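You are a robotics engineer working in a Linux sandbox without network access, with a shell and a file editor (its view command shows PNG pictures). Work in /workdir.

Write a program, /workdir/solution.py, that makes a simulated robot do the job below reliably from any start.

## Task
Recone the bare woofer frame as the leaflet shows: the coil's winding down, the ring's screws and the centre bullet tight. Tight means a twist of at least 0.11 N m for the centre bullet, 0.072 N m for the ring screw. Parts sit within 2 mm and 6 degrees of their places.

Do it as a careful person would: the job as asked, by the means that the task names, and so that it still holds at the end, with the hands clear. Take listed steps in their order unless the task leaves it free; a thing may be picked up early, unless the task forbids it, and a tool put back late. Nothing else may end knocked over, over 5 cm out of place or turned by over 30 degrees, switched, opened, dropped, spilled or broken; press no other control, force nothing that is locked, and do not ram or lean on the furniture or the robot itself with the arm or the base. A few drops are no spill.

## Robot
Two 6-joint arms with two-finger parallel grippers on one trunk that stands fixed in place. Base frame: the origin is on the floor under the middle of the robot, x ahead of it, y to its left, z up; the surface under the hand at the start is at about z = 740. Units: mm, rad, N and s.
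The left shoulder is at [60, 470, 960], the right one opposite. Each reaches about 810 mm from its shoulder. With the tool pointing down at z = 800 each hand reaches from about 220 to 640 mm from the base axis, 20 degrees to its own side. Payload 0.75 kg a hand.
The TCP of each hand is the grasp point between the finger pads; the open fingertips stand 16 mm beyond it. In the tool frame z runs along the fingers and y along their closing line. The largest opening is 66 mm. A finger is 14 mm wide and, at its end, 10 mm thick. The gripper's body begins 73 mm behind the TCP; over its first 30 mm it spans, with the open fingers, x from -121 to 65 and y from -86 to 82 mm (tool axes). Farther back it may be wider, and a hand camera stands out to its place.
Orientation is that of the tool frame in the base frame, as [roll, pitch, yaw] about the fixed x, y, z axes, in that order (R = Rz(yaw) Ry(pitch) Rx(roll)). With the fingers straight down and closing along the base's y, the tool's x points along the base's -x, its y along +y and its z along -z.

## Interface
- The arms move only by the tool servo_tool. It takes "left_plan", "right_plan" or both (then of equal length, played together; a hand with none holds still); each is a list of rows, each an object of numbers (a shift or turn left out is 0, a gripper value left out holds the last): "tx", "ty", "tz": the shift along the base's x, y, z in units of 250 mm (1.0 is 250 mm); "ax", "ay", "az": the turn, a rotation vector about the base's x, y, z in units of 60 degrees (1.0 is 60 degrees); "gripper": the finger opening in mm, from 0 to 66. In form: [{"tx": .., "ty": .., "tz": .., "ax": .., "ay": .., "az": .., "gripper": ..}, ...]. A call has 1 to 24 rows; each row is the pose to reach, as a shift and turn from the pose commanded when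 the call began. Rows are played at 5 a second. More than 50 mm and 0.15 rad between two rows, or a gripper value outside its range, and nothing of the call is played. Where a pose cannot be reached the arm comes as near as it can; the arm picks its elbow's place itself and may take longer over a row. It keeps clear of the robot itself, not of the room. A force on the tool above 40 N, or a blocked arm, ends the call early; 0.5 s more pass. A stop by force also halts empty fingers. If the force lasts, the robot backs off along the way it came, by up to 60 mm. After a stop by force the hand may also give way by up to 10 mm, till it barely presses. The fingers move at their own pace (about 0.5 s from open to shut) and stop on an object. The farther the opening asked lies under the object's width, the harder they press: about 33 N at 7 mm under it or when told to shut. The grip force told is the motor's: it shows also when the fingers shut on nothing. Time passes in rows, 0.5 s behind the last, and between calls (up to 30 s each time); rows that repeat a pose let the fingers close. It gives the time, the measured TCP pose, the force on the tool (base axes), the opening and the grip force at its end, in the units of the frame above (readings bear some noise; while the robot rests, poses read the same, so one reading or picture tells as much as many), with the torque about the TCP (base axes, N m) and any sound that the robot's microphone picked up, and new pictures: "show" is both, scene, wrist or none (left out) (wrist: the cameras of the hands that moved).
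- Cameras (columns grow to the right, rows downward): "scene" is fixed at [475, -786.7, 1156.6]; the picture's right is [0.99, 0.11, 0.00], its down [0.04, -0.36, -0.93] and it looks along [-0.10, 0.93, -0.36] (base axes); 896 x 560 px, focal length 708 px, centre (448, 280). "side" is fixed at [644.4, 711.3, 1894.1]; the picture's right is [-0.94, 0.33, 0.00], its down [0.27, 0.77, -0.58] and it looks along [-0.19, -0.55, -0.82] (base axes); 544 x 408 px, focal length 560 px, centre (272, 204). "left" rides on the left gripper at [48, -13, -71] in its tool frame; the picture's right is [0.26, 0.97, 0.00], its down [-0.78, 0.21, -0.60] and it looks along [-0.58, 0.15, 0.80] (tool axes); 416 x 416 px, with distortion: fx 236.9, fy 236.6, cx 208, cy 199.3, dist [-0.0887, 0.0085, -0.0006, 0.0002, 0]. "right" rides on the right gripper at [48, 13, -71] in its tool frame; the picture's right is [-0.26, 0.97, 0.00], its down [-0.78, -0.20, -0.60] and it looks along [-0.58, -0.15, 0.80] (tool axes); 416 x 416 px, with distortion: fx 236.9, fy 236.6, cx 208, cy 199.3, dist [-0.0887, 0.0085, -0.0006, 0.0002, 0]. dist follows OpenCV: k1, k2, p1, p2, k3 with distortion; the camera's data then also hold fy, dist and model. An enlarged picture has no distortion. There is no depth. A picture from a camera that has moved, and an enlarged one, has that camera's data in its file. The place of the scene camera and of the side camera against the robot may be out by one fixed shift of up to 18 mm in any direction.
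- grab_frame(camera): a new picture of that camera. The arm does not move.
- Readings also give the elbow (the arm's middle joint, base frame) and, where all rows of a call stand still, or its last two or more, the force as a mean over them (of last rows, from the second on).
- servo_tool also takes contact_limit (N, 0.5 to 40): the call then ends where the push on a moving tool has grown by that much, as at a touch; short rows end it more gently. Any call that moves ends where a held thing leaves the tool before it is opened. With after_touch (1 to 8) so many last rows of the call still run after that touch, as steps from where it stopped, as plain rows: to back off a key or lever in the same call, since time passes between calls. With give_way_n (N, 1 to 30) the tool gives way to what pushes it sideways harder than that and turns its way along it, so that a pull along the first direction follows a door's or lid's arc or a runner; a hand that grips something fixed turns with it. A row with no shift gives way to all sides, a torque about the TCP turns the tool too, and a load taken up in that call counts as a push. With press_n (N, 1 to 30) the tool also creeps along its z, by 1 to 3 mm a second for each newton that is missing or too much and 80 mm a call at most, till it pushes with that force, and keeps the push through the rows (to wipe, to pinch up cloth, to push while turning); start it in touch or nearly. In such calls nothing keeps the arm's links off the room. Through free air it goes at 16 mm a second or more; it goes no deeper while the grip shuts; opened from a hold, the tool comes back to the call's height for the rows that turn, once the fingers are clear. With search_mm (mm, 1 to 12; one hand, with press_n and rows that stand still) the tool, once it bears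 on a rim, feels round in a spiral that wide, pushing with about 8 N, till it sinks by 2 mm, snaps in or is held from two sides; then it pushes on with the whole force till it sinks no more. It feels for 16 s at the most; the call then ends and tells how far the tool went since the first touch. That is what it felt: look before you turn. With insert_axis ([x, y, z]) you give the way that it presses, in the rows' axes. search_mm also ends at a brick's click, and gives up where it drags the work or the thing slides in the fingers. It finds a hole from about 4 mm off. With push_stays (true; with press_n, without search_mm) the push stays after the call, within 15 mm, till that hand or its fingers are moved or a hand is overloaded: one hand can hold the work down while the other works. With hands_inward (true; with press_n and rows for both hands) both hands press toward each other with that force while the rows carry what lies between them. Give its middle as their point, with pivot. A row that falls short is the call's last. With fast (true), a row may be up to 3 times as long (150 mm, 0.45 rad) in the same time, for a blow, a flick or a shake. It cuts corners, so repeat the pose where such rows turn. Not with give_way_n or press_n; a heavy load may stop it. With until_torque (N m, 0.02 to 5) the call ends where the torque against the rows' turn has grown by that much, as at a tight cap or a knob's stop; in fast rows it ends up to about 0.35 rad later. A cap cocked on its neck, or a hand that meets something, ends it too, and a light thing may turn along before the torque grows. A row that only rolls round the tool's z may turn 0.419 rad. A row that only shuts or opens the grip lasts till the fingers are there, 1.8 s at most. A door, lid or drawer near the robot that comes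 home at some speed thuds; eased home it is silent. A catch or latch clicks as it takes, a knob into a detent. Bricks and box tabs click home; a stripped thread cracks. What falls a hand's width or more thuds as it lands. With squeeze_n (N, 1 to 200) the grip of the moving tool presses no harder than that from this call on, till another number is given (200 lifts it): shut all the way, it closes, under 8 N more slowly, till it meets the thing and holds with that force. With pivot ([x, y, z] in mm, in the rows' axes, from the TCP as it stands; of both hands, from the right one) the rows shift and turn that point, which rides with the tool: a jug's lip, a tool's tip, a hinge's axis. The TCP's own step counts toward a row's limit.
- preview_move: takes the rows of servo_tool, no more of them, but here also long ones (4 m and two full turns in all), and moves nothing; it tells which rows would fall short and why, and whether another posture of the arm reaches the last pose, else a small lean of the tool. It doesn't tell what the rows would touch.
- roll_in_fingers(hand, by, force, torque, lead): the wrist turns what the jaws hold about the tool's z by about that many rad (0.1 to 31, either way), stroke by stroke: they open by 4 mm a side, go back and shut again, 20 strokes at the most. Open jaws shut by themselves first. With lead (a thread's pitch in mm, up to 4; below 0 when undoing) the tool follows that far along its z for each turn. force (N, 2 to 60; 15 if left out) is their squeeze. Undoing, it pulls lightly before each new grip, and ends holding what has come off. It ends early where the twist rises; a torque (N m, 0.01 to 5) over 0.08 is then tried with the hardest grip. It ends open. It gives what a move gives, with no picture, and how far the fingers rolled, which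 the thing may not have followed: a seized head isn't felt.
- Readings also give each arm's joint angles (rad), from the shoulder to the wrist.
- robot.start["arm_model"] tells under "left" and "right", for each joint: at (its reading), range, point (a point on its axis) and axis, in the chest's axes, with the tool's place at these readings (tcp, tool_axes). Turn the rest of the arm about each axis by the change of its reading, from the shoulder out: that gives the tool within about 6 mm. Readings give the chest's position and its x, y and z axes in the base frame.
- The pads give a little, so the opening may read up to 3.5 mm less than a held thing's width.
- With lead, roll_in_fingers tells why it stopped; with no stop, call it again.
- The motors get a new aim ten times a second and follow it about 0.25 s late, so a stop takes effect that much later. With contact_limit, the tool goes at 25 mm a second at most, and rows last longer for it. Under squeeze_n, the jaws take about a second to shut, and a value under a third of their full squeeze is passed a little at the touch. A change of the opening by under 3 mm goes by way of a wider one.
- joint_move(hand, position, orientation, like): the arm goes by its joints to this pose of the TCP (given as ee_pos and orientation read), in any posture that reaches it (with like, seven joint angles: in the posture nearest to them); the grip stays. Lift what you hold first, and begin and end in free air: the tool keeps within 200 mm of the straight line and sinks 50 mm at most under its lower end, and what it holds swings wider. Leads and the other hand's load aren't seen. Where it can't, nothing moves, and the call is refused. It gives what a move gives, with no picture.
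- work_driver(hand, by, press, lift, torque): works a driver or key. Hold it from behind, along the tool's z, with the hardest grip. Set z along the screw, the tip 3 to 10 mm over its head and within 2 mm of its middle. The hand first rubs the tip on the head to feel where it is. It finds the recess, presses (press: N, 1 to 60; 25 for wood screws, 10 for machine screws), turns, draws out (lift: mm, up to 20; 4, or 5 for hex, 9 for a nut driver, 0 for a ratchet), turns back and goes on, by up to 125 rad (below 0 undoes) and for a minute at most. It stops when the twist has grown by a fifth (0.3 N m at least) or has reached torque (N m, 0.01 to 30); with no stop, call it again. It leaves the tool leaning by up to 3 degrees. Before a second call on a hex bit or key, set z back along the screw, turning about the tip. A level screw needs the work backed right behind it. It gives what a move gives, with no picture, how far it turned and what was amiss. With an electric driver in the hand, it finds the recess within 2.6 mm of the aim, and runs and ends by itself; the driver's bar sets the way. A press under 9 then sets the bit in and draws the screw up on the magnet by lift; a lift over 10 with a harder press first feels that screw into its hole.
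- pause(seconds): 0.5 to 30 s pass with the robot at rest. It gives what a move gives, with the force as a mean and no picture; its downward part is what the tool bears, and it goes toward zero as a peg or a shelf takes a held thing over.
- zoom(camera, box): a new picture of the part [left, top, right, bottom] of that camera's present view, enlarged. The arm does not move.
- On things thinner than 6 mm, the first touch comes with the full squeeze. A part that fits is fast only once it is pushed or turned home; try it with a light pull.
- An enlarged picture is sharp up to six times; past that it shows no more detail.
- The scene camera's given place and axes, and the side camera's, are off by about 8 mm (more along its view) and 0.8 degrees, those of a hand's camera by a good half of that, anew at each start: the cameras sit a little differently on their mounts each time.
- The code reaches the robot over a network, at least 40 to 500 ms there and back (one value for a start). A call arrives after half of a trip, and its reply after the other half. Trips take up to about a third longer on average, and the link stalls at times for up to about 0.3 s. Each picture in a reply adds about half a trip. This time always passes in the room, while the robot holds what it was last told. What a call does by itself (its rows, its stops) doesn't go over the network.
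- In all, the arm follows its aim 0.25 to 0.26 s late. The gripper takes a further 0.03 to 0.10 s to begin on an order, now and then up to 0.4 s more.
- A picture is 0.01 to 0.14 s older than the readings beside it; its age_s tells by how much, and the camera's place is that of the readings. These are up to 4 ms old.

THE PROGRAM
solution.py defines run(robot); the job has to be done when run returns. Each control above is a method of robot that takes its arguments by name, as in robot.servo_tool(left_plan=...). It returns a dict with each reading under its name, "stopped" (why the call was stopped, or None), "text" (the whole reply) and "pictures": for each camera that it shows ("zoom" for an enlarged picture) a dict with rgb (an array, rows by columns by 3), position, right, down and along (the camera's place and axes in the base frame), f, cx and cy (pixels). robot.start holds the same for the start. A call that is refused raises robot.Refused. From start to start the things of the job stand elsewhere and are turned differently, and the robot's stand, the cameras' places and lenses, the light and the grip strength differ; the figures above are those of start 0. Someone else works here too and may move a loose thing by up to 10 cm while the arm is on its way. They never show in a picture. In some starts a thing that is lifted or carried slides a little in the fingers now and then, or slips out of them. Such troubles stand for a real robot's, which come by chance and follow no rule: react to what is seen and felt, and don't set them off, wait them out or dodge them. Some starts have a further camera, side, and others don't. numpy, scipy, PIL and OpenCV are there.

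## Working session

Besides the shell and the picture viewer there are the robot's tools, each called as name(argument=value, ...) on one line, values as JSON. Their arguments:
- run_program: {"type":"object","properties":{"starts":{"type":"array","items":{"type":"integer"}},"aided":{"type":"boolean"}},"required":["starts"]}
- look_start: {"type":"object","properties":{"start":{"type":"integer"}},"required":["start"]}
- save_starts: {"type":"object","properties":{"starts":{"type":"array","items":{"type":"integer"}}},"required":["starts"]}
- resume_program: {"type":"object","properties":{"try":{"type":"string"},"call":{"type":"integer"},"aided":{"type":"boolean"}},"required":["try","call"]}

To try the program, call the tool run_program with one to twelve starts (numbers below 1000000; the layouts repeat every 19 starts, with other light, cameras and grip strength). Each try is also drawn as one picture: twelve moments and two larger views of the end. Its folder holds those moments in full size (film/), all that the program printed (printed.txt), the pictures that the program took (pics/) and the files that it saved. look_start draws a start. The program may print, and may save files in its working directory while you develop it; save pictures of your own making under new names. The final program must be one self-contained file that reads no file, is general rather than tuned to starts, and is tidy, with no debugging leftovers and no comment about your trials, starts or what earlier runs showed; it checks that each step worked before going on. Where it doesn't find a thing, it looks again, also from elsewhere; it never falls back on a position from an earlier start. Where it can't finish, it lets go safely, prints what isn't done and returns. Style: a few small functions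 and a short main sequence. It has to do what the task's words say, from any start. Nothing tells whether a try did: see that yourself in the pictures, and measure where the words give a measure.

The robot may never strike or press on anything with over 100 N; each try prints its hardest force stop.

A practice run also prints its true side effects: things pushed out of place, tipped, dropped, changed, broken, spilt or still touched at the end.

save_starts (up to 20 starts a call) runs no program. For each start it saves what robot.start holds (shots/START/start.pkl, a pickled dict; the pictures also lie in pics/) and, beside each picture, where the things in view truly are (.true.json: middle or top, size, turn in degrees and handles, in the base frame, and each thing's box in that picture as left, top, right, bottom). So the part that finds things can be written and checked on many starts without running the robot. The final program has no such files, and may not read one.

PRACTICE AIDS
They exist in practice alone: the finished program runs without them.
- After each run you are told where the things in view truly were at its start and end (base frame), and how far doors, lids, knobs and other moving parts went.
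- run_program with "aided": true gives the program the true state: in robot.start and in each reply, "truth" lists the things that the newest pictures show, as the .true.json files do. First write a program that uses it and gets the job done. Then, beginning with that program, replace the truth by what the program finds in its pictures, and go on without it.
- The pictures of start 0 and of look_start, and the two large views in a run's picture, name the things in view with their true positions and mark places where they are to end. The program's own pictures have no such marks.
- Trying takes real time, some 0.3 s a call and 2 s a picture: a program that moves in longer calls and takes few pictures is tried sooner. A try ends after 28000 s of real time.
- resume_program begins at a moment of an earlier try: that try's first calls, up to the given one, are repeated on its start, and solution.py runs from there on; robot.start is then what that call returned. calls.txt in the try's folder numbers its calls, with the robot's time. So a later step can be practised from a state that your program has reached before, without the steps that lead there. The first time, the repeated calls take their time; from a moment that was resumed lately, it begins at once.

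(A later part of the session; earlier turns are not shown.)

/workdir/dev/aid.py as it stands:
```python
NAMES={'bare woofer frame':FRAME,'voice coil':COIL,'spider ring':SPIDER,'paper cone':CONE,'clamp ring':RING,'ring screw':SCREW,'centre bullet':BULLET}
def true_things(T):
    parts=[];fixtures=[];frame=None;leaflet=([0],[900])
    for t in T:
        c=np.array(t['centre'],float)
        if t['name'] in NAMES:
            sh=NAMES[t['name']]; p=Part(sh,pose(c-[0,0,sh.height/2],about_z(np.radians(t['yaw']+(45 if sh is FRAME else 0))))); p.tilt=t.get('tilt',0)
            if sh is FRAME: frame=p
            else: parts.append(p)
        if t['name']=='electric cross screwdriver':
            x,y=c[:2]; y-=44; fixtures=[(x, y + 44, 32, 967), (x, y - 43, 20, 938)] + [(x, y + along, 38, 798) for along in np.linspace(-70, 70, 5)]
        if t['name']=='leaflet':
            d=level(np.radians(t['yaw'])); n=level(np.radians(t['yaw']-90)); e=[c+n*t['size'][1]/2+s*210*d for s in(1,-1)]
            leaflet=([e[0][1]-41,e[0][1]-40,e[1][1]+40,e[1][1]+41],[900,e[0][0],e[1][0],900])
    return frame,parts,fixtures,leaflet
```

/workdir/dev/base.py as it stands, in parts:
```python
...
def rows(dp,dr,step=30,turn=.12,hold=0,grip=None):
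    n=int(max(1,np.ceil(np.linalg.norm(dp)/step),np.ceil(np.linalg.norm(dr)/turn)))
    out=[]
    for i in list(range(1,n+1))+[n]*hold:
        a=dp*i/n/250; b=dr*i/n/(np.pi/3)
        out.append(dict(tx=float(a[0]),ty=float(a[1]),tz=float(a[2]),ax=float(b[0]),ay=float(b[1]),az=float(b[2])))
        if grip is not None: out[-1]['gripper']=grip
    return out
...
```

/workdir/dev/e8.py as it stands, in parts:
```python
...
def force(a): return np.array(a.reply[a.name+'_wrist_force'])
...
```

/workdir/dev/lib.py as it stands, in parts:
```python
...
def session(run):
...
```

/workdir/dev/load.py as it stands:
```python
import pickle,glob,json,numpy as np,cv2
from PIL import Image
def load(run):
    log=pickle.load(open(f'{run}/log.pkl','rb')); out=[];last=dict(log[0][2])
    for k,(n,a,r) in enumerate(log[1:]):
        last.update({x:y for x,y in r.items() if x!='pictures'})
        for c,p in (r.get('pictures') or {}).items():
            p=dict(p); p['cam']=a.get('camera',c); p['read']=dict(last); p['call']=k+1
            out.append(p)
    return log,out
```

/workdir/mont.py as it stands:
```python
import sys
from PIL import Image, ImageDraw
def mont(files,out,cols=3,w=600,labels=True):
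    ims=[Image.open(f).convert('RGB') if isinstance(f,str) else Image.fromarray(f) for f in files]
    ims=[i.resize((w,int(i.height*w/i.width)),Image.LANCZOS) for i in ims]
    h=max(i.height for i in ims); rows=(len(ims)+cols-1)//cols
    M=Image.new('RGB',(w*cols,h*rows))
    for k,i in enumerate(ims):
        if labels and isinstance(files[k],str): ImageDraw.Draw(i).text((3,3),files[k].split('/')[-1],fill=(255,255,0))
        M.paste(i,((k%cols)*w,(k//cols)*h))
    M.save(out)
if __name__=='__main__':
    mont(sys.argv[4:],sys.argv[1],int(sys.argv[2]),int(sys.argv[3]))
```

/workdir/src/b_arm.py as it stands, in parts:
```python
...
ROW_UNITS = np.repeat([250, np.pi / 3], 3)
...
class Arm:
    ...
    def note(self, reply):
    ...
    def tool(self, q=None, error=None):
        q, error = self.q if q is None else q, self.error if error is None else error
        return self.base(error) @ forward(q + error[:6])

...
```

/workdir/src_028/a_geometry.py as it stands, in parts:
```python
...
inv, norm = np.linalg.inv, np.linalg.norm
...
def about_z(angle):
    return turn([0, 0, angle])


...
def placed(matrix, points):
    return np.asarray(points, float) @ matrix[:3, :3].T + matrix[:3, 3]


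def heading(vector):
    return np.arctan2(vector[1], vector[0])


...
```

```bash
cd /workdir && cat > dev/q34.py <<'E'
# per-call tip position in radial/tangential/z during tightening
exec(open('/workdir/dev/lib.py').read())
import re
run=sys.argv[1]; log,arms,F,V,tags=session(run); txt=open(f'/workdir/runs/{run}/out.txt').read()
starts=[int(x) for x in re.findall(r'> take_stance (\d+)',txt)]; c0=starts[int(sys.argv[2])]; ref=None
for c in range(c0+4,c0+int(sys.argv[3])):
    n,k,r=log[c]
    if n=='grab_frame':
        T=r.get('truth',[]); print('          F',[(t['centre'],t['yaw']) for t in T if 'woofer' in t['name']]); continue
    if n=='zoom': continue
    a=arms['left' if 'left_plan' in k or k.get('hand')=='left' else 'right']; a.note(r); rows=k.get(a.name+'_plan',[{}]); last=np.array([rows[-1].get(x,0) for x in('tx','ty','tz','ax','ay','az')])*ROW_UNITS
    tip=placed(a.tool(),[0,0,16]); Rz=about_z(heading(tip-a.shoulder))
    if ref is None or len(rows)>3 and norm(last[:3])>10: ref=tip*[1,1,0]+[0,0,800]
    print(c,n[:5],len(rows),(last[:3]@Rz).round(1),last[5].round(1),'g',rows[-1].get('gripper'),'|',((tip-ref)@Rz).round(1),'lean',np.degrees(a.tool()[:3,2]@Rz)[:2].round(1),'q',(a.q*1000).round().astype(int)[:5],'lag',(a.lag*1000).round().astype(int)[:5],'F',(a.force@Rz).round().astype(int),a.opening,'STOP'*bool(r['stopped']))
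E
python3 dev/q34.py 029_start2 0 80
```

```text
214 servo 6 [  0.8   1.3 -30.6] -0.0 g None | [ 0.   0.  24.6] lean [ 0.9 -0.2] q [-842  759 1134  -13 1199] lag [ 0 16  9  1 -5] F [6 0 6] 25.2 
215 servo 3 [1.7 0.  7. ] 0.0 g None | [-1.1  1.6 18.1] lean [1.1 0.2] q [-842  761 1153   -4 1175] lag [-2 -6 -3  2  3] F [-2  1 -2] 25.2 
216 servo 3 [ 0.7 -0.7 -3.2] 0.0 g None | [ 0.   0.7 16.5] lean [ 1.6 -0. ] q [-842  761 1160   -9 1160] lag [ 0  1 -5 -2  4] F [-8  0 -2] 25.2 
217 servo 3 [0.  0.2 1.6] -0.0 g None | [-0.4  0.8 14.4] lean [1.7 0. ] q [-843  761 1167   -8 1151] lag [ -2 -12   0   2   1] F [ 6  1 -2] 25.2 
218 servo 3 [-0.1  0.3 -1.9] -0.0 g None | [-0.3  0.7 14.5] lean [1.8 0.1] q [-843  759 1170   -8 1148] lag [ 0 -5 -4  2 -1] F [-3  0 -2] 25.2 
219 servo 2 [0. 0. 0.] 0.0 g 14.6 | [ 0.2  0.7 14.5] lean [ 1.9 -0. ] q [-842  760 1169   -9 1147] lag [ 2 -8  4  2 -4] F [10 -1  0] 15.0 
220 servo 3 [-0.2 -1.8 -2.4] -0.0 g None | [ 0.6  0.8 13.5] lean [2.1 0. ] q [-843  760 1173   -8 1139] lag [-2 -1 11  3 -3] F [16  0  2] 15.1 
221 servo 3 [ 2.8 -0.   4.9] 0.0 g None | [ 1.9 -0.3 16.5] lean [ 2.3 -0.3] q [-842  757 1167  -15 1143] lag [-1  1 -9 -2  6] F [-15   0  -3] 15.0 
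222 servo 3 [-2.5  1.2 -3.1] -0.0 g None | [ 1.2 -0.1 14. ] lean [3.  0.1] q [-845  750 1190   -7 1116] lag [ 0 -4  1 -1  5] F [ 2  0 -2] 14.9 
223 servo 3 [ 0.5  0.6 -0.3] 0.0 g None | [ 1.3  0.1 14. ] lean [3.3 0.1] q [-844  745 1199   -7 1106] lag [3 2 2 1 5] F [ 1 -1  0] 15.5 
          F [([371.0, 114.0, 776.0], -177.0)]
225 servo 3 [ 1.7 -1.5  7.1] -0.0 g None | [ 1.  -0.7 14.5] lean [ 3.2 -0.2] q [-844  745 1197  -12 1110] lag [  2 -19  -3   3  -1] F [ 6 -1 -4] 14.9 
226 servo 3 [-3.3 -0.5 -6.6] 0.0 g None | [ 0.  -0.6 14.5] lean [ 2.9 -0.1] q [-844  746 1196  -12 1116] lag [-1 -5  1  3  3] F [ 3  0 -1] 14.9 
227 servo 3 [1.2 1.2 2.2] 0.0 g None | [-1.1 -0.6 15.5] lean [ 2.6 -0.1] q [-844  745 1195  -11 1124] lag [  1  -2 -11   2   4] F [-14  -1  -3] 14.9 
228 servo 3 [-0.6 -0.2 -0.4] -0.0 g None | [ 0.8 -0.8 15. ] lean [ 3.1 -0.1] q [-844  745 1196  -11 1113] lag [ 0 -7  8  3 -5] F [16 -1  1] 14.9 
229 servo 2 [0. 0. 0.] 0.0 g 0.0 | [ 0.2 -0.8 14.8] lean [ 3.  -0.1] q [-845  745 1197  -11 1114] lag [ 2 -4  6  1 -5] F [11 -1  1] 7.8 
230 servo 11 [0. 0. 0.] -3.6 g 0.0 | [ 0.   1.  14.2] lean [3.1 0. ] q [-842  743 1202   -9 1109] lag [ 0 -8  3  2 -4] F [9 0 0] 7.7 
          F [([372.0, 114.0, 776.0], -177.0)]
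232 servo 11 [0. 0. 0.] 3.6 g 14.6 | [-0.6  0.5 14.2] lean [ 3.1 -0.1] q [-842  742 1204  -10 1109] lag [ 0 -8 -2 -2  5] F [ 0  0 -3] 14.8 
233 servo 3 [ 1.9 -0.   0.5] 0.0 g None | [ 0.7  1.3 15.4] lean [3.3 0.2] q [-843  742 1201   -6 1108] lag [-1 -8 -1  2 -5] F [ 4  0 -1] 14.8 
234 servo 3 [-1.1 -1.  -0.9] -0.0 g None | [ 1.   0.  15.2] lean [ 3.3 -0.1] q [-843  743 1199  -12 1109] lag [ 2 -4  0  1  5] F [ 1 -1 -2] 14.8 
235 servo 2 [0. 0. 0.] 0.0 g 0.0 | [ 0.5 -0.  15.2] lean [ 3.2 -0.2] q [-843  743 1200  -12 1110] lag [ 0  0  8  3 -3] F [12  0  2] 8.0 
236 servo 11 [0. 0. 0.] -3.6 g 0.0 | [ 0.5  0.2 15.3] lean [ 3.2 -0.1] q [-843  743 1199  -10 1112] lag [-3 -1  0  1 -4] F [1 1 0] 8.0 
          F [([372.0, 113.0, 776.0], -177.0)]
238 servo 11 [0. 0. 0.] 3.6 g 14.6 | [ 0.7 -0.7 15.5] lean [ 3.3 -0.2] q [-844  742 1200  -12 1110] lag [ 0 -5  3  1 -5] F [8 0 1] 15.0 
239 servo 3 [0.9 0.5 1.9] 0.0 g None | [ 0.9 -0.3 15.4] lean [3.3 0. ] q [-845  743 1199   -8 1110] lag [-1 -7 -3  2  3] F [-2  1 -2] 15.0 
240 servo 2 [0. 0. 0.] 0.0 g 0.0 | [ 0.8 -0.4 15.5] lean [3.3 0. ] q [-845  742 1200   -8 1109] lag [2 2 1 1 1] F [ 0 -1  0] 7.8 
241 servo 11 [0. 0. 0.] -3.6 g 0.0 | [ 0.5 -0.2 15.6] lean [3.2 0. ] q [-845  742 1199   -8 1112] lag [-1  6 -1  0  3] F [-5  0  0] 7.8 
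          F [([372.0, 113.0, 776.0], -177.0)]
243 servo 11 [0. 0. 0.] 3.6 g 14.6 | [ 0.8 -0.9 15.8] lean [ 3.3 -0.1] q [-845  742 1199  -10 1111] lag [-1 -4 -6  0  2] F [-7  1 -2] 14.5 
244 servo 3 [-0.1  1.2 -0.5] 0.0 g None | [ 1.8 -0.1 15. ] lean [3.7 0.1] q [-845  741 1203   -7 1100] lag [  2 -12   3   3   2] F [ 9 -1 -2] 14.5 
245 servo 2 [0. 0. 0.] 0.0 g 0.0 | [ 1.4 -0.1 14.9] lean [3.5 0.1] q [-845  742 1203   -7 1102] lag [ 2 -8  5  0 -6] F [12 -1  0] 7.8 
246 servo 11 [0. 0. 0.] -3.6 g 0.0 | [ 1.2  0.8 14.8] lean [3.5 0.2] q [-844  741 1204   -5 1101] lag [ 2  3 -1  4  1] F [-4 -1  0] 7.8 
          F [([373.0, 113.0, 776.0], -177.0)]
248 servo 11 [0. 0. 0.] 3.6 g 14.6 | [ 1.8  0.6 15.1] lean [3.7 0.1] q [-843  740 1205   -7 1098] lag [ 1 -9  8 -2 -6] F [16 -1  1] 14.8 
249 servo 2 [0. 0. 0.] 0.0 g 0.0 | [ 1.4  0.4 15. ] lean [3.6 0. ] q [-843  740 1206   -9 1099] lag [ 1 -8  6  1 -5] F [13 -1  0] 7.7 
250 servo 11 [0. 0. 0.] -3.6 g 0.0 | [ 1.3  1.4 15. ] lean [3.6 0.2] q [-843  741 1204   -4 1102] lag [ -1 -10   2   1  -5] F [9 0 0] 7.7 
          F [([373.0, 113.0, 776.0], -176.0)]
252 servo 11 [0. 0. 0.] 3.6 g 14.6 | [ 1.4  0.8 15.2] lean [3.6 0.1] q [-843  741 1204   -7 1101] lag [ -1 -13   0   0  -1] F [ 7  0 -2] 14.7 
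253 servo 3 [ 0.3  0.3 -2.7] 0.0 g None | [ 1.8  0.5 15.2] lean [3.7 0. ] q [-843  741 1204   -9 1099] lag [ 3 -4  2 -3 -5] F [ 5 -1  1] 14.7 
254 servo 2 [0. 0. 0.] 0.0 g 0.0 | [ 1.4  0.5 15.2] lean [ 3.6 -0. ] q [-843  741 1203   -9 1102] lag [ 1  8 -2 -1  5] F [-8  0  0] 8.0 
255 servo 11 [0. 0. 0.] -3.6 g 0.0 | [ 1.6  1.7 15.3] lean [3.6 0.1] q [-841  741 1202   -7 1102] lag [ 0 -2 -1  1 -5] F [1 0 0] 8.0 
          F [([373.0, 113.0, 776.0], -176.0)]
257 servo 11 [0. 0. 0.] 3.6 g 14.6 | [ 2.4  1.4 15.3] lean [3.8 0.2] q [-842  741 1203   -5 1097] lag [ 0 -6  4 -3 -5] F [10  0  1] 14.9 
258 servo 2 [0. 0. 0.] 0.0 g 0.0 | [ 2.1  1.1 15.7] lean [3.7 0.2] q [-843  741 1202   -5 1101] lag [-2  7 -3  3  6] F [-9  1  0] 8.1 
259 servo 11 [0. 0. 0.] -3.6 g 0.0 | [ 2.3  1.1 15.8] lean [3.8 0.1] q [-842  740 1203   -7 1099] lag [ 2  6  3 -1  3] F [ 1 -1  1] 8.0 
          F [([374.0, 112.0, 776.0], -176.0)]
261 servo 12 [0. 0. 0.] 3.6 g 14.6 | [ 2.6  1.2 15.7] lean [3.9 0.1] q [-842  740 1204   -7 1097] lag [ 0 -5  7 -1 -5] F [13  0  1] 15.1 
262 servo 3 [ 2.1 -0.   2.8] 0.0 g None | [ 2.6  0.8 15.8] lean [3.9 0. ] q [-843  740 1204   -8 1096] lag [ 0  1 -9  2  3] F [-13   0  -2] 15.1 
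263 servo 3 [-0.5 -0.2  1.3] -0.0 g None | [ 3.1  1.  14.7] lean [4.3 0. ] q [-842  738 1212   -8 1083] lag [ -1 -14   6   2  -3] F [15  0 -1] 15.1 
264 servo 2 [0. 0. 0.] 0.0 g 0.0 | [ 2.7  0.8 14.5] lean [4.2 0. ] q [-843  738 1212   -8 1085] lag [-1 -5  5  3 -2] F [9 0 0] 7.6 
265 servo 11 [0. 0. 0.] -3.6 g 0.0 | [ 2.6  1.7 14.6] lean [ 4.2 -0.1] q [-840  738 1212  -10 1086] lag [ 0 -5  1  0  0] F [ 4  0 -1] 7.5 
          F [([374.0, 112.0, 776.0], -176.0)]
267 servo 11 [0. 0. 0.] 3.6 g 14.6 | [ 2.9  1.2 15.2] lean [ 4.2 -0.1] q [-841  738 1210  -12 1087] lag [ -1 -16   1  -2  -5] F [11  1 -2] 14.7 
268 servo 2 [0. 0. 0.] 0.0 g 0.0 | [ 2.8  1.  15.3] lean [ 4.1 -0.1] q [-841  738 1208  -11 1090] lag [-2  7  1  3  5] F [-2  1  1] 7.6 
269 servo 11 [0. 0. 0.] -3.6 g 0.0 | [ 2.8  1.4 15.5] lean [ 4.2 -0. ] q [-841  737 1210  -10 1088] lag [  0 -10   4   2  -6] F [12  0  0] 7.6 
          F [([374.0, 112.0, 776.0], -176.0)]
271 servo 11 [0. 0. 0.] 3.6 g 14.6 | [ 3.1  1.5 16. ] lean [ 4.3 -0.1] q [-841  736 1210  -10 1087] lag [ -1 -11  -2  -2  -1] F [ 3  0 -2] 14.2 
272 servo 3 [-0.2  0.6 -3.1] 0.0 g None | [ 4.1  1.6 15.4] lean [4.6 0.1] q [-842  737 1212   -7 1080] lag [ 0 -5  0  2  2] F [ 1  0 -1] 14.2 
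273 servo 2 [0. 0. 0.] 0.0 g 0.0 | [ 3.2  1.8 15.7] lean [4.4 0.1] q [-842  736 1211   -6 1085] lag [ 0 10 -3 -1  5] F [-10   0   0] 7.3 
274 servo 11 [0. 0. 0.] -3.6 g 0.0 | [ 3.7  1.3 15.2] lean [4.5 0.1] q [-842  737 1212   -7 1081] lag [ 0 -7  2  1 -1] F [ 6  0 -1] 7.2 
          F [([375.0, 111.0, 776.0], -176.0)]
276 servo 11 [0. 0. 0.] 3.5 g 14.6 | [ 3.5  1.6 15.5] lean [4.4 0.2] q [-842  737 1210   -5 1084] lag [ 0 -7  4 -2 -5] F [10  0  0] 14.6 
277 servo 3 [1.4 0.2 1.5] 0.0 g None | [ 4.   1.  15.6] lean [4.5 0.1] q [-842  737 1209   -8 1083] lag [ -1 -10  -2   2  -2] F [ 2  0 -2] 14.6 
278 servo 3 [-0.7  0.5 -2.2] -0.0 g None | [ 4.5  1.6 16.1] lean [4.8 0. ] q [-841  735 1212   -9 1078] lag [ 0 -4  7  2 -5] F [13  0  2] 14.6 
279 servo 3 [ 1.7 -0.4  3. ] -0.0 g None | [ 4.5  1.2 16.2] lean [ 4.7 -0.3] q [-839  735 1211  -15 1079] lag [ 1  1 -8 -2  3] F [-12   0  -2] 14.6 
280 servo 3 [-0.5 -0.2  1.7] -0.0 g None | [ 5.7  2.9 14.6] lean [5.1 0.2] q [-840  737 1214   -5 1068] lag [  1 -16   6   2   0] F [15 -1 -2] 14.6 
281 servo 2 [0. 0. 0.] 0.0 g 0.0 | [ 4.7  2.5 15. ] lean [5.  0.2] q [-841  734 1218   -5 1069] lag [-2 -5  3  3  0] F [6 1 0] 7.4 
282 servo 11 [0. 0. 0.] -3.6 g 0.0 | [ 4.9  1.1 15.5] lean [4.9 0.3] q [-844  735 1214   -4 1073] lag [-2 -9  8  3 -3] F [15  0  0] 7.3 
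          F [([376.0, 110.0, 776.0], -176.0)]
284 servo 11 [0. 0. 0.] 3.5 g 14.6 | [ 5.1  1.2 15.9] lean [5.  0.2] q [-843  734 1214   -5 1073] lag [  2 -12   0   1  -1] F [ 6 -1 -2] 14.2 
285 servo 3 [ 0.1 -0.8 -3.3] 0.0 g None | [ 5.5  1.  16.3] lean [5.1 0.2] q [-843  733 1215   -5 1070] lag [-1 -1  2 -2 -6] F [5 0 1] 14.2 
286 servo 3 [0.8 1.4 3. ] -0.0 g None | [ 5.9  1.2 16.3] lean [ 5.3 -0.3] q [-840  733 1217  -14 1066] lag [ 0 -7 -3  2  2] F [-1  0 -2] 14.2 
287 servo 3 [-0.3  0.4 -1.7] 0.0 g None | [ 6.8  2.9 15.9] lean [5.6 0.3] q [-841  733 1218   -3 1060] lag [-1 -8  5  0 -3] F [12  0  0] 14.2 
```

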